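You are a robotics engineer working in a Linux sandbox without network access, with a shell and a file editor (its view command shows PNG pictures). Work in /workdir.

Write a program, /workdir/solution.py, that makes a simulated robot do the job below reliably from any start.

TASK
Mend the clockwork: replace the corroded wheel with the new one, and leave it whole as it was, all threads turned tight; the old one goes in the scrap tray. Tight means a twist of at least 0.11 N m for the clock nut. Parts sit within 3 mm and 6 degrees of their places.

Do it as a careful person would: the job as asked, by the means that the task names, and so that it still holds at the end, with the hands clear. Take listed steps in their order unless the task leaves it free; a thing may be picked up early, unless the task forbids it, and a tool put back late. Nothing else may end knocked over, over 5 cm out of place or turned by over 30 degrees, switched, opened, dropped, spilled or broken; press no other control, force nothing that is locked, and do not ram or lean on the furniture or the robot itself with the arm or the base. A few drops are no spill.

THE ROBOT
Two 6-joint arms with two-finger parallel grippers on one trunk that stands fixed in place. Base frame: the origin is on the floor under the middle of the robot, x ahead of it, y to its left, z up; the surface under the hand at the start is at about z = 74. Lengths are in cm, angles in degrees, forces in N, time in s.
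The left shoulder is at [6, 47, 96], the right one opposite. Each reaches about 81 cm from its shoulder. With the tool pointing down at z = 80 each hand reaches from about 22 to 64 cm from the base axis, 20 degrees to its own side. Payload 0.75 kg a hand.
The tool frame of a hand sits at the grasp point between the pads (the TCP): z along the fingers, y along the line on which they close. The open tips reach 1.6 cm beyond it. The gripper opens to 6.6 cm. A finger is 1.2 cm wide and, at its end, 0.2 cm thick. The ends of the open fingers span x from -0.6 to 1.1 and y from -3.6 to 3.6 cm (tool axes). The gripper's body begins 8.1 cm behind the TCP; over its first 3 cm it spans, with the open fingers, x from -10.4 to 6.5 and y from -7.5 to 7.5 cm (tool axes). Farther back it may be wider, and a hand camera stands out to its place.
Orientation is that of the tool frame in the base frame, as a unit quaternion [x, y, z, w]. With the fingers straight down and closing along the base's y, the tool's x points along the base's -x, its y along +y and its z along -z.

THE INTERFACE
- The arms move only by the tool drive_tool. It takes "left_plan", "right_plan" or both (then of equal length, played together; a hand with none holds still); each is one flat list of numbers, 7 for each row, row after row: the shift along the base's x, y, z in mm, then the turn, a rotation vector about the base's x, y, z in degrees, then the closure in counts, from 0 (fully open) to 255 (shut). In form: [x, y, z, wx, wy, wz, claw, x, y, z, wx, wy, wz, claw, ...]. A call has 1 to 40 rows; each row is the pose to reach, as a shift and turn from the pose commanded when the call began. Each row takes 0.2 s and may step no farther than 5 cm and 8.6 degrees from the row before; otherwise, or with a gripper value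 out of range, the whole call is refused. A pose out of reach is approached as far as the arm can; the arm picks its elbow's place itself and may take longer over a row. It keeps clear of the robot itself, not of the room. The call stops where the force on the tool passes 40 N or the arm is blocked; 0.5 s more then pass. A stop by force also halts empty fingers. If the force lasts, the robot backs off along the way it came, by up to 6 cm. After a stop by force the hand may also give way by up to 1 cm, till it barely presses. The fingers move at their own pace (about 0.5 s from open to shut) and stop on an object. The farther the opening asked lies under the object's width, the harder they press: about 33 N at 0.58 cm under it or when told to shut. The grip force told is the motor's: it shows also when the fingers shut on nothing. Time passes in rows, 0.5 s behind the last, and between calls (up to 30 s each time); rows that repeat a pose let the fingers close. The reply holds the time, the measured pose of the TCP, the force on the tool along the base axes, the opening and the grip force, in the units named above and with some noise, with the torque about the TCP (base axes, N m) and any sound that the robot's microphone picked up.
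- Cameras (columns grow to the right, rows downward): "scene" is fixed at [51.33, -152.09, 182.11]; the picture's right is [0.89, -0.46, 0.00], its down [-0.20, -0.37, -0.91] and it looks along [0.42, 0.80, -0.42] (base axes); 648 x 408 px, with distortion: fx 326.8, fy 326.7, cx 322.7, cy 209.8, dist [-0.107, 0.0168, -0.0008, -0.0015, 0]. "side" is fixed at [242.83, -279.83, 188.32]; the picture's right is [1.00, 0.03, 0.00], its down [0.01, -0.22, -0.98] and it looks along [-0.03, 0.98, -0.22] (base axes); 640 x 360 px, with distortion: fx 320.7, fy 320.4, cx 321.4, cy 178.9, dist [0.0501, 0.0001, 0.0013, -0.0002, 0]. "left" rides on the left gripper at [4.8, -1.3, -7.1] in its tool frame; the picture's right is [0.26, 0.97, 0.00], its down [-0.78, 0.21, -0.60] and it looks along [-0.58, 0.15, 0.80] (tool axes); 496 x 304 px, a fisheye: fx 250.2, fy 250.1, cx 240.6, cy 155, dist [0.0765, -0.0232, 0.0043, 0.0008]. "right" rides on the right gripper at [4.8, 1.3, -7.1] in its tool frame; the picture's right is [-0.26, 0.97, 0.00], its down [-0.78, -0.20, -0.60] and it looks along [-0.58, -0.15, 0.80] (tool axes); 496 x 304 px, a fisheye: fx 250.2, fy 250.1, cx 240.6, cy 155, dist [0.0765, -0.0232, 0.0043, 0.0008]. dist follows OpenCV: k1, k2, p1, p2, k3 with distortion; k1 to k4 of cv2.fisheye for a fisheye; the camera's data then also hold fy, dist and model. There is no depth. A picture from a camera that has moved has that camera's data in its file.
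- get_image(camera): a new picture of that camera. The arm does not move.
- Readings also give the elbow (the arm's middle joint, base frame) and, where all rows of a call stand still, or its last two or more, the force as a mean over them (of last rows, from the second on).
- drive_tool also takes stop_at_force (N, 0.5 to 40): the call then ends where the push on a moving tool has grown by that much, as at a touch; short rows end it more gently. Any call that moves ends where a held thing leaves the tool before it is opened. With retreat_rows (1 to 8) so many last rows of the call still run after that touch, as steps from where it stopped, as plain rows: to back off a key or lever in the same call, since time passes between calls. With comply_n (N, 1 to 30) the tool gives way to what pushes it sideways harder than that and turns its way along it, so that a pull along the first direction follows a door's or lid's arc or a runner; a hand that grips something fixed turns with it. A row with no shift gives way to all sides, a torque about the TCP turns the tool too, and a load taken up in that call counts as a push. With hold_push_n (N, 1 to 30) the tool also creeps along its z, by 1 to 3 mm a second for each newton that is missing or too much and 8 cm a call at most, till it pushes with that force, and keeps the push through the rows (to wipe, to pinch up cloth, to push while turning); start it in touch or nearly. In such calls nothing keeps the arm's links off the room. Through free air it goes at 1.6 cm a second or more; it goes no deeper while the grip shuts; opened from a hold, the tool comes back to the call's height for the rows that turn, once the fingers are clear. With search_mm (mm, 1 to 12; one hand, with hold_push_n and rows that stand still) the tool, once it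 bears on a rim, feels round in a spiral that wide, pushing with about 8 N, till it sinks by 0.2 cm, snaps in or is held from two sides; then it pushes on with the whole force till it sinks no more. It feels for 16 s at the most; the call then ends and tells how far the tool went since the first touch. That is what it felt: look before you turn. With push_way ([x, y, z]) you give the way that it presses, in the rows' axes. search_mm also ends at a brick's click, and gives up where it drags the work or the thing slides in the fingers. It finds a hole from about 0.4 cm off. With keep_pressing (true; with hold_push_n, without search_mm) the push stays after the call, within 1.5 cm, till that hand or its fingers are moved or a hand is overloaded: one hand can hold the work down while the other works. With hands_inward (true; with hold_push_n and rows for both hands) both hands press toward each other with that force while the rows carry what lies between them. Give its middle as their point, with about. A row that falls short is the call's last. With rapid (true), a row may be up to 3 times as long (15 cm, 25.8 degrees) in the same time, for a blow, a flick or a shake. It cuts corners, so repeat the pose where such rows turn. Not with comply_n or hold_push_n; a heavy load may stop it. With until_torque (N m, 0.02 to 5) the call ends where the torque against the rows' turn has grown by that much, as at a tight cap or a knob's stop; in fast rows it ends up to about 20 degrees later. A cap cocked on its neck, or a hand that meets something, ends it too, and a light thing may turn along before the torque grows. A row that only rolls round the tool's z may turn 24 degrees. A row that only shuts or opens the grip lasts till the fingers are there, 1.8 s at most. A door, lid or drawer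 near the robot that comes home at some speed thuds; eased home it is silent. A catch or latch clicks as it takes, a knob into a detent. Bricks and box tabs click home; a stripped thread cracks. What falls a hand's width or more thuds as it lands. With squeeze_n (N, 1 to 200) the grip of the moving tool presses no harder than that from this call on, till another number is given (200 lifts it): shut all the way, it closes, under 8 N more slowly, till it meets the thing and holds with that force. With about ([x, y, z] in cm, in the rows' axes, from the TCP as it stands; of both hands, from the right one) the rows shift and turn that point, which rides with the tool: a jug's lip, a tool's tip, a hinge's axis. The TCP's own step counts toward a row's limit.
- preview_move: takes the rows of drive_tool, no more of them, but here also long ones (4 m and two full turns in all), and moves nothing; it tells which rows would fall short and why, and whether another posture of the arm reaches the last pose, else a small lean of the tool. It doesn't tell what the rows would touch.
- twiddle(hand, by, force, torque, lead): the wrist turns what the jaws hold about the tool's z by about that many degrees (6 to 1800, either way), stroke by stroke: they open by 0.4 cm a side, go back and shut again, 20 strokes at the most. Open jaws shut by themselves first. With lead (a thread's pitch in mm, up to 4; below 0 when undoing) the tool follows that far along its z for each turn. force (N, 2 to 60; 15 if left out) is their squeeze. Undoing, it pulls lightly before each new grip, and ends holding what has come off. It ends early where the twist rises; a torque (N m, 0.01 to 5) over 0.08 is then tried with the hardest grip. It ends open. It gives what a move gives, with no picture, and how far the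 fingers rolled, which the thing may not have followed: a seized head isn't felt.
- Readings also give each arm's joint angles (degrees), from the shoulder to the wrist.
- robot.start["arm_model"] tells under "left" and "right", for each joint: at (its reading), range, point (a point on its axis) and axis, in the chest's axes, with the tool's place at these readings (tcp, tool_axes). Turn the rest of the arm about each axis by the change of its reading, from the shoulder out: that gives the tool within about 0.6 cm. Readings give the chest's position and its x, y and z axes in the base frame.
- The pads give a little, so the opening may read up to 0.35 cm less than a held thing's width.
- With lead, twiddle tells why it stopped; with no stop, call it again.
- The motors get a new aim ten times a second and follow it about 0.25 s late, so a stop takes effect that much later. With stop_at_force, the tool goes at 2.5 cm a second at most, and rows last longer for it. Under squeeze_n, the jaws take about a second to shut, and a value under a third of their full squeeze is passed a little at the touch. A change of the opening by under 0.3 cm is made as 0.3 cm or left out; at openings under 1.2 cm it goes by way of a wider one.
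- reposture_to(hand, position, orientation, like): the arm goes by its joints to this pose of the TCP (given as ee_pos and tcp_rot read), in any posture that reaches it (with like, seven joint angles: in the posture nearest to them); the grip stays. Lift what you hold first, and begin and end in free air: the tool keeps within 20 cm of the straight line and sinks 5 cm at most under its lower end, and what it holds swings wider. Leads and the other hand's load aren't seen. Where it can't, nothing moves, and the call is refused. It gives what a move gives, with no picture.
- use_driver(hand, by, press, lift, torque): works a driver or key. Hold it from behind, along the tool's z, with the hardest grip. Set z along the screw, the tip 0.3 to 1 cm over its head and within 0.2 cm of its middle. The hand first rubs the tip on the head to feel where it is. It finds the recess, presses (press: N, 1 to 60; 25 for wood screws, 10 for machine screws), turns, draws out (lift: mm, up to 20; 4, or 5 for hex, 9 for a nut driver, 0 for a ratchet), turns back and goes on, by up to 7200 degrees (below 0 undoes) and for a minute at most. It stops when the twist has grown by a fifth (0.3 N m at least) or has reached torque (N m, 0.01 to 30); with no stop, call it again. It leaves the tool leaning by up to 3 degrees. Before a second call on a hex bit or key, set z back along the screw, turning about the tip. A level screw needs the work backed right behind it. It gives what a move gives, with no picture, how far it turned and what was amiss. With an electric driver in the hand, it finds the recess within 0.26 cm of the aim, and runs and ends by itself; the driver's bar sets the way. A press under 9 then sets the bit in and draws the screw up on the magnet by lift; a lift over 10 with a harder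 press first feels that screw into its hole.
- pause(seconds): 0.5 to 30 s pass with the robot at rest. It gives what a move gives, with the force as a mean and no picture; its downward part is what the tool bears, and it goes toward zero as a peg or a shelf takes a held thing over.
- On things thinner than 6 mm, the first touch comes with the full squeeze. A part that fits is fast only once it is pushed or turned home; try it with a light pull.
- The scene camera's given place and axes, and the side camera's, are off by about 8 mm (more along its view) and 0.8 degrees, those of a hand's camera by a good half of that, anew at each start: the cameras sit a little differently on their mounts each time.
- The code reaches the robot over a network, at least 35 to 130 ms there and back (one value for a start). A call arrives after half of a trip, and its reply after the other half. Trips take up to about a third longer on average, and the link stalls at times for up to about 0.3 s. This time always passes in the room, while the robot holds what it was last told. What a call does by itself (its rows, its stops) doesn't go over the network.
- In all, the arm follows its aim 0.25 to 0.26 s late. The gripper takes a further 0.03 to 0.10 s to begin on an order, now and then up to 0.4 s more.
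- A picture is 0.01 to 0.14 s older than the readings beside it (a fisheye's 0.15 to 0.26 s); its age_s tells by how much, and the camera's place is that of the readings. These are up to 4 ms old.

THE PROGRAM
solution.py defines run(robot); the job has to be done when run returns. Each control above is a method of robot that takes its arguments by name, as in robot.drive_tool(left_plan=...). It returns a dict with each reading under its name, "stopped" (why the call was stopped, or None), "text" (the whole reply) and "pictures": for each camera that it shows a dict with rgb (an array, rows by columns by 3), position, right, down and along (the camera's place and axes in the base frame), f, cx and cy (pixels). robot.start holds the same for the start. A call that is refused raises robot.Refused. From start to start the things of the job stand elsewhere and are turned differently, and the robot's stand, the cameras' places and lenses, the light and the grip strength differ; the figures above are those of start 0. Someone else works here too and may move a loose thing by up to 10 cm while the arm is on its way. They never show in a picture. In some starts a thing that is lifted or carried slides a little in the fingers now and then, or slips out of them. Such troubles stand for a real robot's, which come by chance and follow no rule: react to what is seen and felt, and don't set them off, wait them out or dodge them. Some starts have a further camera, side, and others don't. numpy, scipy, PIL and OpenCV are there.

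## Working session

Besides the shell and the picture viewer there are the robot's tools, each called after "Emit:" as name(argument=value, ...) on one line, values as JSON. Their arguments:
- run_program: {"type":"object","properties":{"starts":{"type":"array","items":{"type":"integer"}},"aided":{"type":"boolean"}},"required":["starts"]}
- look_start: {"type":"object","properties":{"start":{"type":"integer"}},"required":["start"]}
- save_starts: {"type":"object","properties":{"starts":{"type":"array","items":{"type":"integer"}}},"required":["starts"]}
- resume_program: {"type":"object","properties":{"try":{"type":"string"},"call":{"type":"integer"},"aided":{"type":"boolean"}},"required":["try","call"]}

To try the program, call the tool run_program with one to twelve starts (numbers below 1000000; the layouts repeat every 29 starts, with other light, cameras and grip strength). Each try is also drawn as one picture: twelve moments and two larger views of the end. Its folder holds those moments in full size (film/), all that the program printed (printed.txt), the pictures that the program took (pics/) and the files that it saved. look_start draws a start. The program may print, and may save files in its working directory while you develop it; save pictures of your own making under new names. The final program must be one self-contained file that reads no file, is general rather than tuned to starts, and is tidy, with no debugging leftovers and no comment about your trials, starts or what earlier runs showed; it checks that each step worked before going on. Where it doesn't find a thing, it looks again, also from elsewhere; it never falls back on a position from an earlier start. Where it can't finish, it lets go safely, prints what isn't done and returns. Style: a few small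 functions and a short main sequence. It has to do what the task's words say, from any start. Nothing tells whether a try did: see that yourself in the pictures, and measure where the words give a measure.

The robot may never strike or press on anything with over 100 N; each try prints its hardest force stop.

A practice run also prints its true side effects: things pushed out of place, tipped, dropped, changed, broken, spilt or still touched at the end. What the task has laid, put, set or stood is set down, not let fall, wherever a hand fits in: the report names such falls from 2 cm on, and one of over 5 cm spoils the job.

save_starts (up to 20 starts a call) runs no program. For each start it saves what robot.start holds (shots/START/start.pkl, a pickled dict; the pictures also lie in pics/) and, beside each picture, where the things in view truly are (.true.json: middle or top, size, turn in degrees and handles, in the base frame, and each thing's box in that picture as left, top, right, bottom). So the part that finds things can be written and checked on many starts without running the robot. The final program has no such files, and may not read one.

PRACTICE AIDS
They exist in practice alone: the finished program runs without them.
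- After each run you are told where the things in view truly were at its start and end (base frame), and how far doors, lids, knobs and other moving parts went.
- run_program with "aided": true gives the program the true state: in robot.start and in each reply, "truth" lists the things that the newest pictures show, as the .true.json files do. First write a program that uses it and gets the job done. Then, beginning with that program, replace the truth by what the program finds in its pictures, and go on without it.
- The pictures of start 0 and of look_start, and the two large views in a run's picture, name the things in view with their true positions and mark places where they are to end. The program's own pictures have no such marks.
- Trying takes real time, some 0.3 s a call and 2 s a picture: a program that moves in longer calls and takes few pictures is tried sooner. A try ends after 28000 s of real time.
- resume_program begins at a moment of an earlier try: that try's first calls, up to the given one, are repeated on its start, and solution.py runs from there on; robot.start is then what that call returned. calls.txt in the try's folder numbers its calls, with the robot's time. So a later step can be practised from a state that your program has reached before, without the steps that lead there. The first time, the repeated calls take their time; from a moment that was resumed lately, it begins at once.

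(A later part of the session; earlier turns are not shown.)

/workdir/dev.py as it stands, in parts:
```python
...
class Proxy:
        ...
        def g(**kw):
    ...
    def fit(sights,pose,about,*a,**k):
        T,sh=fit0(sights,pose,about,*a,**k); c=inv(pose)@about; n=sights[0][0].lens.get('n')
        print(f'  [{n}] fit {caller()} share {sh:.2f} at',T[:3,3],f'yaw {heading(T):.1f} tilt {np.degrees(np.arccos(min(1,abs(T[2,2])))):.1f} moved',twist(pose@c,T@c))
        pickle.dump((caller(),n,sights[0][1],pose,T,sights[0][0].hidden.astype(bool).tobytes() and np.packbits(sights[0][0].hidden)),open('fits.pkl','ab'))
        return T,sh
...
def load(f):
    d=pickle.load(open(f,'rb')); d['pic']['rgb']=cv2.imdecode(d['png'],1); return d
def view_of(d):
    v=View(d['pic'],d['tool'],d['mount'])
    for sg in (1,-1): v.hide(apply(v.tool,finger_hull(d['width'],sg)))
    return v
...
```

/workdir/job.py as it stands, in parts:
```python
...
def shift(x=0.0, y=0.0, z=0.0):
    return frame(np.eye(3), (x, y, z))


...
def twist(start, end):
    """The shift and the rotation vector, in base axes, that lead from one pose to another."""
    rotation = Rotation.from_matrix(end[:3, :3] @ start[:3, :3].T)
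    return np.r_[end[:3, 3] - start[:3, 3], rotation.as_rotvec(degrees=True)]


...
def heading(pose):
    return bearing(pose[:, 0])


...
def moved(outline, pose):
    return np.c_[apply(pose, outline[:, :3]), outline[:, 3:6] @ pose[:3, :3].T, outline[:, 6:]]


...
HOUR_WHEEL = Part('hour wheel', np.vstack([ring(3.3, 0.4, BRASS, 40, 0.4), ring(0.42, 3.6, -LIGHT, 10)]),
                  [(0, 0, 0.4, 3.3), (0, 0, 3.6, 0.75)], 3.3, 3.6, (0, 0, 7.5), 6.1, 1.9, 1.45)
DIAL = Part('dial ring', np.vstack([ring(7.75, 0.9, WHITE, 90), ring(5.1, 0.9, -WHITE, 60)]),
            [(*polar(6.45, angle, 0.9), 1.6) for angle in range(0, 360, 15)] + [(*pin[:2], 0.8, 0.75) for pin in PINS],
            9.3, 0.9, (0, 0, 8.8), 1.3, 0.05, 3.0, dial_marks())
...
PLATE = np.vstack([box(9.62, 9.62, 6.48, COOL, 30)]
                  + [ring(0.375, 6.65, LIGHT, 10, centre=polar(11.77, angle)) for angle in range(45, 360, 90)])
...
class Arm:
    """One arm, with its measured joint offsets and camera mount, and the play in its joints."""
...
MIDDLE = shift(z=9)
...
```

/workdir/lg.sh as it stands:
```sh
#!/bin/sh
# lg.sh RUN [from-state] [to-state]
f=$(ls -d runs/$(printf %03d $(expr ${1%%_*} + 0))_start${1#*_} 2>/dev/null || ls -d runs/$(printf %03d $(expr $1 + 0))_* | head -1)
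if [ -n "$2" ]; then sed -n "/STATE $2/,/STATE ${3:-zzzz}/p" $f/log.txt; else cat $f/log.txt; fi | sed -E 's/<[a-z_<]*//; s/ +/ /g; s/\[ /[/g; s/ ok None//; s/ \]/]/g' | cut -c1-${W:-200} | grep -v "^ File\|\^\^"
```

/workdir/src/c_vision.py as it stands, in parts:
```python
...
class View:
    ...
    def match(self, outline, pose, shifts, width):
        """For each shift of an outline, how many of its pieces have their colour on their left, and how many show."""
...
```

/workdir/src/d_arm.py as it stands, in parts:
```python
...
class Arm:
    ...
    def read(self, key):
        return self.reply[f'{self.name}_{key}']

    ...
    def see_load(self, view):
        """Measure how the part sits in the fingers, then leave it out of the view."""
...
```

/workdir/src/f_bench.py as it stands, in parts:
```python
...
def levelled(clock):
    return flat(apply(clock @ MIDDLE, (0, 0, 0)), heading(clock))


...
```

```bash
cd /workdir && for f in runs/04[6-9]_*/log.txt runs/05[03]_*/log.txt; do awk -v f=$f '/=== STATE/{s=$3} /held thing left/{print f, "after", s}' $f; done; for r in 70 72 84; do W=170 ./lg.sh 53_$r | grep "HUNT\|HOLD\|STATE\|left the tool" | grep -B1 -A5 "left the tool" | cut -c1-170; done
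```

```text
runs/048_start15/log.txt after off_hour_wheel
runs/048_start17/log.txt after on_hour_wheel
runs/048_start2/log.txt after off_hour_wheel
runs/050_start45/log.txt after loose
runs/050_start48/log.txt after scrap
runs/050_start48/log.txt after set_hour
runs/050_start55/log.txt after on_minute_hand
runs/050_start55/log.txt after on_minute_hand
runs/050_start55/log.txt after on_minute_hand
runs/053_start70/log.txt after off_hour_wheel
runs/053_start70/log.txt after off_hour_wheel
runs/053_start70/log.txt after scrap
runs/053_start72/log.txt after scrap
runs/053_start75/log.txt after plan
runs/053_start75/log.txt after plan
runs/053_start77/log.txt after wheel
runs/053_start77/log.txt after on_hour_wheel
runs/053_start84/log.txt after wheel
 HOLD right corroded wheel cost 0.1 turned 120 usual True tilt 0
 >> drive_tool stopped in row 8 (right hand): the held thing left the tool; the commanded pose is now the measured one
 [41] HUNT corroded wheel True [42.51 -17.25 74.] yaw -0 tilt 0 truth [42.6, -16.9, 74.9] yaw 5 tilt 0 z [74.0, 75.7]
 [44] HUNT corroded wheel True [42.42 -17.2 74.] yaw 0 tilt 0 truth [42.6, -16.9, 74.9] yaw 5 tilt 0 z [74.0, 75.7]
 HOLD right corroded wheel cost 0.1 turned 45 usual True tilt 0
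 >> drive_tool stopped in row 4 (right hand): the held thing left the tool; the commanded pose is now the measured one
 [49] HUNT corroded wheel True [42.3 -16.72 74.] yaw -0 tilt 0 truth [42.4, -16.4, 74.9] yaw 4 tilt 0 z [74.0, 75.7]
 [52] HUNT corroded wheel True [42.27 -16.7 74.] yaw 0 tilt 0 truth [42.4, -16.4, 74.9] yaw 4 tilt 0 z [74.0, 75.7]
 HOLD right corroded wheel cost 0.1 turned 45 usual True tilt 0
 HOLD right corroded wheel cost 1.5 turned 0 usual True tilt 0
=== STATE scrap t=834.1 calls 632
 HOLD left new wheel cost 0.1 turned 0 usual True tilt 0
 >> drive_tool stopped in row 4 (left hand): the held thing left the tool; the commanded pose is now the measured one
 [61] HUNT new wheel True [55.46 40.62 74.] yaw -0 tilt 0 truth [55.4, 41.1, 74.9] yaw 218 tilt 0 z [74.0, 75.7]
 [64] HUNT new wheel True [55.43 40.62 74.] yaw 0 tilt 0 truth [55.4, 41.1, 74.9] yaw 218 tilt 0 z [74.0, 75.7]
 HOLD left new wheel cost 0.1 turned 0 usual True tilt 0
=== STATE wheel t=964.8 calls 726
 HOLD left hour wheel cost 0.3 turned 0 usual True tilt 2
 HOLD left new wheel cost 0.5 turned 300 usual True tilt 0
 >> drive_tool stopped in row 3 (left hand): the held thing left the tool; the commanded pose is now the measured one
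 [40] HUNT new wheel True [36.27 0.45 81.76] yaw 4 tilt 22 truth [35.6, 0.0, 82.6] yaw 7 tilt 23 z [80.3, 84.8]
 [43] HUNT new wheel True [36.24 0.46 82.04] yaw -1 tilt 19 truth [35.6, 0.0, 82.6] yaw 7 tilt 23 z [80.3, 84.8]
 HOLD right new wheel cost 2.4 turned 60 usual True tilt 19
 HOLD right new wheel cost 0.1 turned 0 usual True tilt 0
=== STATE wheel t=733.9 calls 606
 HOLD right hour wheel cost 0.5 turned 0 usual True tilt 3
 >> drive_tool stopped in row 4 (right hand): the held thing left the tool; the commanded pose is now the measured one
 [52] HUNT hour wheel True [38.12 -34.5 74.] yaw -0 tilt 0 truth [37.0, -35.2, 75.8] yaw -54 tilt 0 z [74.0, 77.6]
 [55] HUNT hour wheel True [38.15 -34.49 74.] yaw -0 tilt 0 truth [37.0, -35.2, 75.8] yaw -54 tilt 0 z [74.0, 77.6]
 HOLD right hour wheel cost 0.5 turned 15 usual True tilt 3
=== STATE on_hour_wheel t=895.3 calls 696
 HOLD right dial ring cost 0.1 turned 0 usual True tilt 0
```

```bash
cd /workdir && cat > an9.py <<'E'
import glob,re,sys
for f in sorted(sum([glob.glob(f'runs/{r}_*/log.txt') for r in sys.argv[1:]],[])):
    s=open(f).read(); parts=re.split(r'=== STATE (\w+).*\n',s); out=[]
    for txt,name in zip(parts[0::2],parts[1::2]+['END']):
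        dn=[float(x) for x in re.findall(r'slide mount\S* \d+ calls left (\S+)',txt)]
        if name in ('wheel','on_hour_wheel','on_dial_ring','set_hour','on_minute_hand','tight','END') and dn: out.append(name.replace('on_','')[:6]+':'+','.join('%.1f'%x for x in dn if x>0.08))
        if name=='off_dial_ring': out.append('offdial x%d'%len(re.findall(r'grip grab<take_hold',txt)))
    print(f[5:-8],' '.join(out))
E
python3 an9.py 049 050 053; for r in 68 69 70 71; do W=130 ./lg.sh 53_$r on_hour_wheel on_dial_ring | grep "see_clock\|GAP\|slide mount\|truth dial"; echo; done
```

```text
049_start1 offdial x0 wheel:0.5 hour_w:0.2 dial_r:0.3 minute:2.2,0.1
049_start15 offdial x0
049_start17 offdial x0 wheel:0.4 hour_w:0.3 dial_r: minute:1.2,0.7
049_start2 offdial x0
050_start45 
050_start46 offdial x0 wheel:1.5,0.5 hour_w:0.3 dial_r:0.3 set_ho:0.5 minute: tight:0.3
050_start47 offdial x0 wheel:2.2,0.4 hour_w:0.4 dial_r:0.1 set_ho:1.3,0.5 minute:0.1 tight:1.1,0.3
050_start48 offdial x0 wheel:0.5 hour_w:6.4,0.3 dial_r:0.1 set_ho:1.0,0.3 minute: tight:0.2
050_start49 offdial x0 wheel:0.5 hour_w:0.3 dial_r:0.1 set_ho:1.1,0.4 minute: tight:0.1
050_start50 offdial x0 wheel:0.5 hour_w:0.2 dial_r:0.2 set_ho:0.8 minute:2.3,0.3 tight:
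050_start51 offdial x0 wheel:0.5 hour_w:4.2,0.4 dial_r: set_ho:0.5 minute:2.3 tight:
050_start52 
050_start53 offdial x0 wheel:2.1,0.5 hour_w:0.2 dial_r:0.2 set_ho:1.2,1.1,1.0,0.9 minute:0.1 tight:0.3
050_start54 offdial x0 wheel:2.2,1.6,1.4,0.2 hour_w:0.5 dial_r:0.1 set_ho:1.1,0.2 minute: tight:0.8,0.1
050_start55 offdial x0 wheel:0.5 hour_w:4.0,0.1 dial_r:0.2 set_ho:1.1,0.4 minute:0.1 END:1.0,0.2,1.0,0.3
050_start56 offdial x0 wheel:2.2,2.2,0.4 hour_w:0.4 dial_r:1.3,0.1 set_ho:0.2 minute:1.1,0.3 tight:0.2
053_start68 offdial x1 wheel:0.4 hour_w: dial_r:0.2 set_ho:1.1,1.0,1.3,1.0 minute:0.1 tight:0.9
053_start69 offdial x1 wheel:2.3,0.4 hour_w:0.2 dial_r:0.6,1.4,0.3 set_ho:1.2,0.4 minute:2.2,0.8 tight:0.2
053_start70 offdial x2 wheel:0.5 hour_w:0.2 dial_r:0.3 set_ho:1.1,0.4 minute:0.1 tight:
053_start71 offdial x1 wheel:0.4 hour_w:0.2 dial_r:0.2 set_ho:0.6,1.1,0.3,1.1,0.2 minute:0.1 tight:
053_start72 offdial x1 wheel:2.4,0.5 hour_w:0.2 dial_r:0.3 set_ho:0.3,1.2,0.4 minute:2.3,0.1 tight:
053_start73 offdial x1 wheel:0.3 hour_w:0.2 dial_r:0.2 set_ho:0.3 minute:2.1 tight:1.0,0.2
053_start74 offdial x1 wheel:0.5 hour_w:3.1,0.2 dial_r:0.3 set_ho:1.0,0.3 minute:0.1 tight:0.8
053_start75 
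053_start76 offdial x1 wheel:0.4 hour_w:0.3 dial_r:0.1 set_ho:2.4,1.4,0.4 minute:0.2 tight:0.5
053_start77 offdial x1 wheel:0.5 hour_w:0.2 END:1.3,1.6,1.6
053_start80 
053_start84 offdial x1 wheel:0.5 hour_w:4.7,0.1 dial_r:0.2 set_ho:1.1,1.0 minute:0.2 tight:
 truth dial ring [33.0, -27.6, 78.8] yaw -28 tilt 0 z [78.3, 79.3]
 truth dial ring [42.4, -4.8, 89.5] yaw -31 tilt 0 z [89.0, 90.0]
 [50] fit see_clock share 0.97 at [42.38 -4.27 74.06] yaw -31.1 tilt 0.0 moved [-0.04 0.03 0.06 -0.02 -0.02 -0.18]
 GAP dial ring [-0. 0.11 6.01 0.14 0.06 0.34] HELD [-6.31 1.28 1.56 -0.97 0.53 81.23]
 truth dial ring [42.3, -4.8, 85.7] yaw -31 tilt 0 z [85.2, 86.2]
 [51] fit see_clock share 0.71 at [42.35 -4.34 73.93] yaw -31.3 tilt 0.0 moved [-0.03 -0.07 -0.07 0.01 0.02 -0.11]
 GAP dial ring [-0.01 0.11 2.41 0.45 0.09 0.28] HELD [-6.31 1.28 1.56 -0.98 0.52 81.24]
 slide mount 11 calls left 0.21 err [-0.09 -0.07 -0.21 -0.37 0.07 0.] z/F 0.00/-1 -0.10/-2 -0.44/-1 -0.45/-2 -0.50/-0 -0.73/0 -1.0
 truth dial ring [42.4, -4.8, 83.3] yaw -31 tilt 0 z [82.8, 83.7]
 [52] fit see_clock share 0.41 at [42.33 -4.37 74.] yaw -31.3 tilt 0.0 moved [-0.02 -0.02 -0. -0. -0. -0.06]
 GAP dial ring [0.04 0.13 -0.08 -0.13 0.1 0.3] HELD [-6.31 1.27 1.56 -0.56 0.2 80.94]

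 truth dial ring [32.8, -37.8, 79.2] yaw -43 tilt 2 z [78.4, 80.0]
 truth dial ring [42.0, -10.3, 89.6] yaw 36 tilt 0 z [89.1, 90.1]
 [52] fit see_clock share 0.93 at [41.24 -10.57 74.01] yaw 35.6 tilt 0.0 moved [-0.09 -0.07 0.01 0. -0. 0.19]
 GAP dial ring [0.28 0.13 6.2 0.27 -0.2 0.12] HELD [-6.34 1.11 1.67 -1.21 0.79 81.18]
 truth dial ring [41.9, -10.7, 85.7] yaw 35 tilt 0 z [85.2, 86.2]
 [53] fit see_clock share 0.71 at [41.18 -10.5 74.01] yaw 35.5 tilt 0.0 moved [-0.05 0.08 0.01 -0. -0. -0.01]
 GAP dial ring [-0.01 -0.2 2.33 -0.21 -0.23 -0.07] HELD [-6.35 1.12 1.66 -1.37 0.69 81.12]
 slide mount 8 calls left 0.60 err [0.01 -0.04 -0.6 0.02 0.25 -0.08] z/F 0.00/-0 -0.27/-1 -0.41/2 -0.49/3 -0.71/4 -0.90/6 -1.08/6 
 truth dial ring [41.7, -10.5, 84.0] yaw 35 tilt 5 z [82.7, 85.4]
 [54] fit see_clock share 0.56 at [41.2 -10.5 73.98] yaw 35.4 tilt 0.0 moved [0.02 0. -0.02 -0. 0. -0.1]
 GAP dial ring [0.02 0.02 0.68 -3.98 -2.46 0.28] HELD [-6.31 1.06 1.64 3.39 -0.15 81.01]
 slide mount 16 calls left 0.03 err [0.1 0.43 0.03 2.01 -1.27 -0.33] z/F 0.00/-1 0.08/-4 0.17/-3 0.23/-5 0.31/-5 0.38/-5 0.50/-6 0
 truth dial ring [41.6, -10.9, 85.3] yaw 36 tilt 4 z [84.1, 86.4]
 [55] fit see_clock share 0.64 at [41.15 -10.43 74.03] yaw 35.9 tilt 0.0 moved [-0.06 0.06 0.03 0. -0.01 0.41]
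 GAP dial ring [-0.34 -0.28 1.95 -1.29 3.01 0.67] HELD [-6.36 1.09 1.68 -1.58 -0.25 80.46]
 truth dial ring [41.8, -10.4, 85.6] yaw 36 tilt 1 z [85.0, 86.2]
 [56] fit see_clock share 0.67 at [41.32 -10.59 74.01] yaw 35.6 tilt 0.0 moved [0.18 -0.16 0.01 0. -0.01 -0.28]
 GAP dial ring [0.06 0.26 2.23 0.59 -0.55 0.24] HELD [-6.37 1.09 1.67 -1.65 -0.24 80.49]
 slide mount 5 calls left 1.41 err [0.08 -0.15 -1.41 -1.34 0.51 0.17] z/F 0.00/-2 -0.35/-0 -0.38/2 -0.45/7 -0.46/9
 truth dial ring [41.8, -10.5, 84.5] yaw 35 tilt 1 z [83.9, 85.1]
 [57] fit see_clock share 0.60 at [41.21 -10.49 73.99] yaw 35.4 tilt 0.0 moved [-0.12 0.11 -0.01 0. 0.01 -0.14]
 GAP dial ring [0.05 0.01 1.14 -0. -1.23 -0.06] HELD [-6.36 1.07 1.68 -0.98 -0.78 80.51]
 slide mount 11 calls left -0.02 err [0.3 0.13 -0.02 -0.1 -0.51 0.17] z/F 0.00/2 0.00/-1 0.03/-2 0.09/-4 0.14/-4 0.24/-4 0.41/-4 0
 truth dial ring [41.6, -10.8, 85.5] yaw 35 tilt 1 z [84.8, 86.1]
 [58] fit see_clock share 0.67 at [41.17 -10.48 74.03] yaw 35.6 tilt 0.0 moved [-0.04 0.01 0.03 0.01 -0.01 0.17]
 GAP dial ring [-0.26 -0.12 2.1 -0.39 0.38 -0.2] HELD [-6.37 1.07 1.68 -1.03 -0.8 80.47]
 truth dial ring [41.9, -10.5, 85.5] yaw 36 tilt 1 z [85.0, 86.1]
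 [59] fit see_clock share 0.64 at [41.25 -10.45 74.] yaw 35.7 tilt 0.0 moved [0.08 0.03 0. 0. -0. 0.07]
 GAP dial ring [-0. -0.1 2.21 -0.56 -0.58 -0.04] HELD [-6.37 1.07 1.68 -0.99 -0.78 80.49]
 slide mount 9 calls left 0.28 err [0.06 -0.02 -0.28 -0.46 1.15 -0.21] z/F 0.00/-1 -0.44/-1 -0.62/0 -0.78/-0 -1.03/0 -1.23/-0 -1.3
 truth dial ring [41.8, -10.5, 83.4] yaw 35 tilt 1 z [82.7, 84.0]
 [60] fit see_clock share 0.34 at [41.21 -10.52 74.] yaw 35.5 tilt 0.0 moved [-0.03 -0.07 -0. -0. -0. -0.18]
 GAP dial ring [-0.04 -0.01 -0.01 0.16 -1.27 -0.15] HELD [-6.37 1.11 1.66 -1.31 -0.41 80.86]

 truth dial ring [40.3, 32.4, 78.2] yaw 40 tilt 1 z [77.6, 78.9]
 truth dial ring [48.5, 5.9, 89.6] yaw -9 tilt 1 z [89.0, 90.2]
 [79] fit see_clock share 0.97 at [47.28 5.48 73.99] yaw -8.7 tilt 0.0 moved [-0.13 0.02 -0.01 0. 0. 0.01]
 GAP dial ring [0.25 0. 6.11 -0.32 0.42 -0.] HELD [-6.29 -1.32 1.53 0.51 0.89 -81.12]
 truth dial ring [48.3, 6.0, 85.4] yaw -9 tilt 1 z [84.8, 85.9]
 [80] fit see_clock share 0.75 at [47.26 5.43 73.96] yaw -8.6 tilt 0.0 moved [-0.02 -0.05 -0.04 0. 0.01 0.02]
 GAP dial ring [0.01 0.04 2.06 0.38 0.16 0.04] HELD [-6.29 -1.32 1.53 0.54 0.81 -81.05]
 slide mount 15 calls left 0.26 err [-0.03 0.01 -0.26 -0.19 0.33 -0.26] z/F 0.00/-3 -0.33/-2 -0.71/-2 -0.76/-3 -0.89/-1 -1.04/-2 -
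 truth dial ring [48.2, 5.9, 83.3] yaw -8 tilt 0 z [82.8, 83.7]
 [81] fit see_clock share 0.45 at [47.29 5.49 74.] yaw -8.7 tilt 0.0 moved [0.03 0.06 -0. 0. -0. -0.05]
 GAP dial ring [0.03 -0.02 -0.05 -0.07 -0.26 0.18] HELD [-6.29 -1.32 1.53 0.81 1. -80.97]

 truth dial ring [35.5, -31.7, 78.8] yaw -44 tilt 1 z [78.2, 79.5]
 truth dial ring [48.2, -9.9, 89.2] yaw -22 tilt 0 z [88.7, 89.8]
 [52] fit see_clock share 0.93 at [46.93 -9.69 74.08] yaw -22.1 tilt 0.0 moved [-0.07 0.03 0.08 -0.01 -0.02 0.07]
 GAP dial ring [0.1 0.03 5.82 -0.22 0.13 0.16] HELD [-6.28 1.46 1.67 -0.83 0.67 81.06]
 truth dial ring [48.0, -9.8, 85.6] yaw -22 tilt 0 z [85.1, 86.0]
 [53] fit see_clock share 0.82 at [46.83 -9.78 73.97] yaw -22.1 tilt 0.0 moved [-0.09 -0.09 -0.03 -0. 0.01 -0.03]
 GAP dial ring [-0. 0.17 2.28 0.24 -0.12 0.02] HELD [-6.28 1.46 1.66 -0.86 0.7 81.04]
 slide mount 11 calls left 0.20 err [-0.08 -0.09 -0.2 -0.48 0.13 0.01] z/F 0.00/-1 -0.34/0 -0.34/0 -0.54/-0 -0.76/0 -1.08/-0 -1.27
 truth dial ring [48.0, -9.9, 83.3] yaw -22 tilt 0 z [82.8, 83.7]
 [54] fit see_clock share 0.41 at [46.89 -9.76 74.] yaw -22.2 tilt 0.0 moved [0.05 0.02 0. 0. 0. -0.05]
 GAP dial ring [0.04 0.14 -0.06 0.08 -0.15 0.21] HELD [-6.27 1.44 1.66 -0.36 0.59 80.82]
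```

```bash
cd /workdir && cat > an10.py <<'E'
import glob,re,sys,numpy as np
for f in sorted(sum([glob.glob(f'runs/{r}_*/log.txt') for r in sys.argv[1:]],[])):
    last={}; st='-'
    for l in open(f):
        if l.startswith('=== STATE'): st=l.split()[2]
        m=re.match(r'\s+truth (.+?) \[(.+?)\]',l)
        if m:
            n,p=m.group(1),np.array(m.group(2).split(','),float)
            if n in last and np.linalg.norm(p-last[n][0])>1.5 and (p[2]<76.5 and last[n][0][2]<76.5 or n=='clock movement'): print(f[5:-8],n,last[n],'->',p,st)
            last[n]=(p,st)
E
python3 an10.py 048 049 050 053; grep -c HUNT runs/053_*/log.txt
```

```text
048_start1 clock nut (array([ 34.6, -40. ,  74.7]), 'loose') -> [ 28.5 -42.3  74.7] on_minute_hand
049_start15 new wheel (array([56.7, 13.2, 74.9]), '-') -> [60.  18.  74.9] scrap
049_start2 new wheel (array([55.8, 36.3, 74.9]), '-') -> [55.6 30.7 74.9] scrap
050_start46 minute hand (array([31.5, 24.6, 74.5]), 'off_clock_nut') -> [33.9 29.9 74.5] set_hour
050_start46 minute hand (array([33.9, 29.9, 74.5]), 'set_hour') -> [35.  32.2 74.5] set_hour
050_start48 minute hand (array([ 43.3, -27.1,  74.5]), 'off_clock_nut') -> [ 43.9 -25.6  74.5] set_hour
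050_start54 new wheel (array([40.3, 12.5, 74.9]), '-') -> [43.5 17.5 74.9] scrap
050_start54 new wheel (array([43.5, 17.5, 74.9]), 'scrap') -> [45.5 20.7 74.9] scrap
053_start68 minute hand (array([ 48.8, -23.9,  74.5]), 'off_clock_nut') -> [ 43.7 -27.6  74.5] set_hour
053_start72 clock nut (array([ 32.4, -28.4,  74.7]), 'plan') -> [ 30.8 -20.8  74.7] on_minute_hand
053_start76 hour hand (array([ 28.7, -28.6,  74.5]), 'off_minute_hand') -> [ 26.8 -33.6  74.5] on_dial_ring
053_start76 hour hand (array([ 26.8, -33.6,  74.5]), 'on_dial_ring') -> [34.2  5.4 74.5] on_dial_ring
runs/053_start68/log.txt:2
runs/053_start69/log.txt:0
runs/053_start70/log.txt:6
runs/053_start71/log.txt:0
runs/053_start72/log.txt:4
runs/053_start73/log.txt:0
runs/053_start74/log.txt:0
runs/053_start75/log.txt:5
runs/053_start76/log.txt:2
runs/053_start77/log.txt:4
runs/053_start80/log.txt:0
runs/053_start84/log.txt:2
```

```bash
cd /workdir && cat > t16.py <<'E'
from dev import *
GEAR=moved(HOUR_WHEEL.outline[:40],shift(*HOUR_WHEEL.seat))
for run in sorted(glob.glob('runs/05[03]_*')):
    out=[]
    for f in sorted(glob.glob(run+'/snap_*.pkl')):
        d=pickle.load(open(f,'rb'))
        if d['load']!='dial ring' or 'mount' not in d['tag']: continue
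        d=load(f); v=view_of(d); a=Arm.__new__(Arm); a.load=DIAL; a.held=d['held']; a.see_load(v); dial=v.tool@a.held
        b4=levelled(d['clock']); s=''
        for o in PLATE,np.vstack([PLATE,GEAR]):
            c,sh=fit([(v,o)],b4,b4@MIDDLE,(0.5,0.5,0.1,0.15,0.15,2)); g=twist(np.eye(4),inv(c@shift(*DIAL.seat))@dial)
            s+=' | %.2f '%sh+' '.join('%5.2f'%x for x in (*c[:2,3],heading(c)))+' gap '+' '.join('%5.2f'%x for x in g[[0,1,2,5]])
        print(run[5:],f[-7:-4],s)
E
python3 t16.py
```

```text
050_start46 057  | 0.96 46.18 10.06 -25.41 gap  0.18 -0.03  6.12 -0.30 | 0.95 46.19 10.09 -25.40 gap  0.19 -0.05  6.14 -0.32
050_start46 058  | 0.67 46.18 10.10 -25.24 gap  0.06 -0.04  2.24 -0.24 | 0.85 46.16 10.06 -25.30 gap  0.06  0.00  2.26 -0.18
050_start46 059  | 0.41 46.15 10.06 -25.18 gap -0.01 -0.02 -0.02  0.16 | 0.62 46.12 10.03 -24.98 gap -0.00  0.02  0.04 -0.03
050_start47 051  | 0.97 42.73 -13.72 25.69 gap  0.24 -0.15  6.27 -0.13 | 0.96 42.74 -13.73 25.69 gap  0.25 -0.13  6.29 -0.13
050_start47 052  | 0.67 42.68 -13.57 25.70 gap -0.10 -0.17  1.96  0.04 | 0.78 42.70 -13.63 25.57 gap -0.09 -0.11  1.98  0.18
050_start47 053  | 0.38 42.60 -13.62 25.75 gap  0.02 -0.07 -0.01  0.13 | 0.61 42.62 -13.67 25.43 gap  0.02 -0.02  0.00  0.44
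050_start48 055  | 0.82 40.18 -9.03  4.18 gap  0.07  0.25  5.63  0.91 | 0.72 40.18 -8.97  4.19 gap  0.08  0.19  5.64  0.90
050_start48 056  | 0.60 40.19 -9.06  4.17 gap -0.09 -0.03  2.35  0.10 | 0.66 40.19 -9.00  4.31 gap -0.09 -0.09  2.38 -0.04
050_start48 057  | 0.34 40.16 -9.11  4.10 gap  0.02  0.13 -0.10  0.00 | 0.66 40.14 -8.99  4.37 gap  0.03  0.01 -0.03 -0.26
050_start49 054  | 0.97 43.98 -12.18 53.84 gap  0.25 -0.00  6.15  0.15 | 0.92 44.00 -12.20 53.76 gap  0.26  0.02  6.17  0.23
050_start49 055  | 0.82 43.91 -12.18 53.75 gap -0.08  0.01  2.22  0.38 | 0.79 43.94 -12.20 53.62 gap -0.07  0.06  2.23  0.51
050_start49 056  | 0.56 43.94 -12.20 53.75 gap  0.02  0.04 -0.12  0.14 | 0.70 43.92 -12.18 53.87 gap  0.02  0.02 -0.14  0.03
050_start50 051  | 0.97 40.64  3.30 29.51 gap  0.09  0.21  6.04 -0.19 | 0.84 40.60  3.37 29.47 gap  0.10  0.13  6.06 -0.15
050_start50 052  | 0.41 40.55  3.48 29.55 gap -0.04 -0.22  1.18  0.20 | 0.51 40.62  3.34 29.47 gap -0.02 -0.06  1.29  0.29
050_start50 053  | 0.41 40.57  3.45 29.59 gap -0.02 -0.19 -0.14 -0.01 | 0.53 40.64  3.30 29.48 gap -0.01 -0.02 -0.01  0.10
050_start51 057  | 0.96 47.52  5.69 12.73 gap  0.19  0.03  6.04  0.11 | 0.78 47.54  5.63 12.69 gap  0.19  0.10  6.06  0.15
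050_start51 058  | 0.71 47.59  5.65 12.89 gap -0.01 -0.02  2.11 -0.30 | 0.72 47.60  5.61 12.80 gap -0.01  0.02  2.12 -0.21
050_start51 059  | 0.34 47.56  5.85 12.77 gap -0.01 -0.24 -0.17  0.11 | 0.59 47.59  5.67 12.72 gap  0.00 -0.05 -0.08  0.15
050_start53 051  | 0.90 39.25 -0.05  1.64 gap  0.05 -0.03  6.09 -0.35 | 0.93 39.24 -0.04  1.73 gap  0.06 -0.04  6.11 -0.44
050_start53 052  | 0.64 39.33 -0.02  1.64 gap -0.05  0.01  2.11  0.48 | 0.82 39.33 -0.04  1.62 gap -0.04  0.03  2.13  0.50
050_start53 053  | 0.41 39.25  0.01  1.72 gap -0.00 -0.05 -0.02  0.15 | 0.57 39.24 -0.07  1.83 gap  0.01  0.03  0.07  0.05
050_start54 056  | 0.94 38.83 -5.83  8.50 gap  0.15  0.16  6.09  0.12 | 0.80 38.82 -5.77  8.54 gap  0.16  0.10  6.11  0.09
050_start54 057  | 0.67 38.88 -5.82  8.36 gap -0.11 -0.07  2.12  0.18 | 0.71 38.88 -5.84  8.23 gap -0.10 -0.05  2.13  0.30
050_start54 058  | 0.38 38.90 -5.84  8.37 gap  0.04  0.08 -0.10  0.07 | 0.59 38.89 -5.80  8.53 gap  0.04  0.04 -0.09 -0.08
050_start55 055  | 0.86 47.47 -4.82 -14.47 gap  0.23 -0.04  6.36  0.02 | 0.92 47.50 -4.68 -14.40 gap  0.24 -0.18  6.38 -0.05
050_start55 056  | 0.53 47.52 -4.76 -14.67 gap -0.00 -0.04  2.04 -0.09 | 0.66 47.54 -4.68 -14.36 gap  0.01 -0.12  2.09 -0.40
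050_start55 057  | 0.38 47.49 -4.94 -14.60 gap  0.01  0.19 -0.15  0.09 | 0.57 47.54 -4.72 -13.46 gap  0.01 -0.04 -0.10 -1.05
050_start56 056  | 0.96 40.19 -10.75 -19.76 gap  0.08  0.13  6.19  0.13 | 0.90 40.21 -10.71 -19.72 gap  0.09  0.09  6.21  0.09
050_start56 057  | 0.67 40.20 -10.71 -19.98 gap -0.01 -0.14  2.25  0.11 | 0.76 40.23 -10.65 -19.87 gap -0.00 -0.21  2.27  0.01
050_start56 058  | 0.49 40.20 -10.74 -20.01 gap -0.01  0.08  1.01  0.01 | 0.60 40.23 -10.66 -19.80 gap -0.01 -0.02  1.03 -0.19
050_start56 059  | 0.75 40.22 -10.74 -19.82 gap -0.06 -0.13  2.11 -0.02 | 0.74 40.23 -10.70 -19.74 gap -0.05 -0.17  2.13 -0.11
050_start56 060  | 0.75 40.22 -10.75 -19.84 gap -0.06 -0.12  2.11 -0.06 | 0.74 40.23 -10.70 -19.74 gap -0.05 -0.18  2.13 -0.17
050_start56 061  | 0.41 40.22 -10.78 -19.98 gap  0.01  0.06 -0.08  0.13 | 0.56 40.29 -10.67 -18.86 gap -0.02 -0.07 -0.10 -0.98
053_start68 050  | 0.97 42.38 -4.27 -31.14 gap -0.00  0.11  6.01  0.34 | 0.95 42.37 -4.28 -31.20 gap  0.01  0.12  6.07  0.39
053_start68 051  | 0.71 42.35 -4.34 -31.25 gap -0.01  0.11  2.41  0.28 | 0.72 42.37 -4.31 -31.24 gap -0.00  0.07  2.43  0.27
053_start68 052  | 0.41 42.33 -4.37 -31.31 gap  0.04  0.16 -0.15  0.37 | 0.64 42.39 -4.27 -31.21 gap  0.04  0.05 -0.14  0.27
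053_start69 052  | 0.93 41.24 -10.57 35.56 gap  0.28  0.13  6.20  0.12 | 0.93 41.21 -10.53 35.54 gap  0.30  0.08  6.23  0.14
053_start69 053  | 0.71 41.18 -10.50 35.54 gap -0.01 -0.20  2.33 -0.07 | 0.69 41.18 -10.50 35.46 gap -0.00 -0.20  2.35  0.01
053_start69 054  | 0.56 41.20 -10.50 35.44 gap  0.02  0.02  0.68  0.28 | 0.61 41.19 -10.48 35.54 gap  0.02  0.00  0.68  0.18
053_start69 055  | 0.64 41.15 -10.43 35.85 gap -0.34 -0.28  1.95  0.67 | 0.75 41.20 -10.53 35.51 gap -0.32 -0.17  2.03  1.01
053_start69 056  | 0.67 41.32 -10.59 35.58 gap  0.06  0.26  2.23  0.24 | 0.66 41.33 -10.61 35.46 gap  0.06  0.28  2.24  0.36
053_start69 057  | 0.60 41.21 -10.49 35.44 gap  0.05  0.01  1.14 -0.06 | 0.66 41.20 -10.49 35.28 gap  0.06  0.02  1.15  0.10
053_start69 058  | 0.67 41.17 -10.48 35.61 gap -0.26 -0.12  2.10 -0.20 | 0.77 41.19 -10.55 35.09 gap -0.23 -0.05  2.17  0.33
053_start69 059  | 0.64 41.25 -10.45 35.68 gap -0.00 -0.10  2.21 -0.04 | 0.63 41.24 -10.44 35.66 gap  0.00 -0.11  2.23 -0.02
053_start69 060  | 0.34 41.21 -10.52 35.50 gap  0.03  0.03 -0.00  0.03 | 0.60 41.22 -10.51 35.91 gap  0.01  0.01 -0.04 -0.37
053_start70 079  | 0.97 47.28  5.48 -8.65 gap  0.25  0.00  6.11 -0.00 | 0.96 47.28  5.44 -8.67 gap  0.26  0.05  6.14  0.01
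053_start70 080  | 0.75 47.26  5.43 -8.64 gap  0.01  0.04  2.06  0.04 | 0.74 47.26  5.41 -8.64 gap  0.01  0.06  2.08  0.04
053_start70 081  | 0.45 47.29  5.49 -8.68 gap  0.01 -0.08 -0.09  0.23 | 0.58 47.26  5.40 -8.73 gap  0.02  0.01 -0.03  0.27
053_start71 052  | 0.93 46.93 -9.69 -22.11 gap  0.10  0.03  5.82  0.16 | 0.94 46.89 -9.77 -22.08 gap  0.12  0.12  5.87  0.14
053_start71 053  | 0.82 46.83 -9.78 -22.14 gap -0.00  0.17  2.28  0.02 | 0.72 46.85 -9.75 -22.15 gap  0.01  0.14  2.30  0.04
053_start71 054  | 0.41 46.89 -9.76 -22.19 gap  0.00  0.10 -0.09  0.27 | 0.76 46.91 -9.70 -22.10 gap  0.00  0.04 -0.06  0.18
053_start72 059  | 0.94 41.31 -1.30  2.35 gap  0.21 -0.10  5.41  0.60 | 0.94 41.31 -1.33  2.28 gap  0.23 -0.08  5.43  0.67
053_start72 060  | 0.79 41.31 -1.31  2.23 gap -0.01  0.07  2.20  0.00 | 0.87 41.31 -1.32  2.04 gap  0.00  0.08  2.23  0.19
053_start72 061  | 0.49 41.32 -1.22  2.27 gap  0.03  0.06 -0.02  0.32 | 0.66 41.32 -1.21  2.24 gap  0.03  0.05 -0.01  0.34
053_start73 052  | 1.00 38.98 -0.04 -6.11 gap  0.33  0.07  5.95  0.07 | 0.86 38.96 -0.28 -6.20 gap  0.33  0.31  5.96  0.15
053_start73 053  | 0.64 39.22  0.03 -5.97 gap -0.21 -0.12  2.11 -0.33 | 0.66 39.21 -0.04 -6.16 gap -0.21 -0.05  2.13 -0.13
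053_start73 054  | 0.34 39.14  0.08 -5.95 gap -0.00 -0.17 -0.09 -0.08 | 0.54 39.11 -0.13 -6.03 gap -0.00  0.03 -0.06  0.00
053_start74 050  | 1.00 43.30 -2.81 19.04 gap  0.10  0.02  5.88  0.16 | 0.96 43.30 -2.80 19.15 gap  0.11  0.01  5.91  0.05
053_start74 051  | 0.82 43.18 -2.73 18.87 gap  0.17 -0.03  2.11  0.08 | 0.76 43.19 -2.76 18.76 gap  0.18  0.00  2.12  0.19
053_start74 052  | 0.38 43.21 -2.78 18.94 gap -0.02  0.04 -0.03  0.08 | 0.54 43.20 -2.76 18.98 gap -0.02  0.02 -0.02  0.04
053_start76 052  | 0.90 42.69 -13.90 25.88 gap  0.29  0.14  6.21  0.02 | 0.97 42.70 -13.92 25.93 gap  0.30  0.16  6.24 -0.02
053_start76 053  | 0.53 42.66 -13.83 25.93 gap -0.03  0.00  2.09 -0.41 | 0.81 42.68 -13.89 25.52 gap -0.02  0.07  2.11  0.01
053_start76 054  | 0.34 42.58 -13.79 25.66 gap  0.07  0.11 -0.12  0.42 | 0.63 42.61 -13.86 25.20 gap  0.07  0.19 -0.11  0.88
053_start77 059  | 0.79 40.32 -9.20  4.01 gap  0.04  0.20  5.95 -0.04 | 0.78 40.31 -9.14  4.11 gap  0.05  0.14  5.98 -0.14
053_start77 060  | 0.60 40.13 -9.13  3.87 gap  0.18 -0.17  2.10  0.10 | 0.63 40.12 -9.10  3.95 gap  0.19 -0.21  2.12  0.02
053_start77 061  | 0.34 40.30 -9.19  3.94 gap  0.02  0.10  1.00 -0.21 | 0.66 40.26 -9.17  3.24 gap  0.06  0.07  1.11  0.49
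053_start77 062  | 0.45 40.28 -9.19  3.97 gap -0.22 -0.32  2.02 -0.40 | 0.72 40.24 -9.20  3.16 gap -0.19 -0.31  2.13  0.40
053_start77 063  | 1.00 40.36 -9.36  3.81 gap -4.43 -0.47 16.93 -83.98 | 0.98 40.33 -9.35  3.99 gap -4.41 -0.47 16.95 -84.16
053_start77 073  | 0.90 40.56 -9.11  3.61 gap -0.36 -0.00  6.05  0.35 | 0.71 40.57 -9.39  3.54 gap -0.35  0.28  6.07  0.42
053_start77 074  | 0.41 40.30 -9.20  3.95 gap  0.29  0.16  2.16 -0.22 | 0.57 40.25 -9.22  3.23 gap  0.33  0.18  2.25  0.50
053_start77 075  | 0.34 40.29 -9.21  3.80 gap  0.37  0.21  1.34 -0.26 | 0.57 40.23 -9.22  2.92 gap  0.43  0.22  1.46  0.63
053_start77 076  | 0.53 40.32 -9.17  4.09 gap  0.15 -0.21  2.15 -0.24 | 0.66 40.30 -9.20  3.41 gap  0.19 -0.17  2.19  0.43
053_start77 077  | 0.45 40.31 -9.13  4.07 gap  0.13 -0.10  2.12 -0.08 | 0.60 40.26 -9.20  3.37 gap  0.18 -0.03  2.25  0.62
053_start77 078  | 0.30 40.29 -9.22  3.85 gap  0.18  0.12  1.29 -0.15 | 0.54 40.24 -9.23  3.07 gap  0.22  0.12  1.40  0.64
053_start77 079  | 0.49 40.25 -9.11  4.29 gap -0.22 -0.45  2.14 -0.83 | 0.60 40.23 -9.24  3.82 gap -0.19 -0.32  2.24 -0.37
053_start77 080  | 0.97 40.33 -9.37  3.90 gap -4.44 -0.64 17.49 -84.47 | 0.78 40.33 -9.37  3.90 gap -4.44 -0.64 17.49 -84.47
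053_start77 081  | 0.22 40.32 -9.15  4.13 gap -2.51 16.90 14.12 -80.02 | 0.18 40.32 -9.15  4.13 gap -2.51 16.90 14.12 -80.02
053_start77 082  | 0.67 39.79 -8.96  6.93 gap -10.89  8.18 17.25 -87.33 | 0.67 39.79 -8.96  6.93 gap -10.89  8.18 17.25 -87.33
053_start77 083  | 0.95 40.55 -9.40  3.91 gap  2.30 -12.92 17.80 -83.90 | 0.96 40.55 -9.44  4.04 gap  2.27 -12.88 17.79 -84.03
053_start84 065  | 0.86 47.77 -4.86 -14.48 gap  0.11 -0.02  5.58  0.91 | 0.85 47.77 -4.85 -14.47 gap  0.12 -0.03  5.60  0.89
053_start84 066  | 0.64 47.76 -5.03 -14.75 gap  0.08  0.12  2.04  0.20 | 0.69 47.77 -4.99 -14.72 gap  0.09  0.08  2.06  0.16
053_start84 067  | 0.34 47.70 -5.11 -14.77 gap  0.01  0.18 -0.12  0.10 | 0.72 47.73 -4.97 -14.45 gap  0.01  0.04 -0.05 -0.22
```

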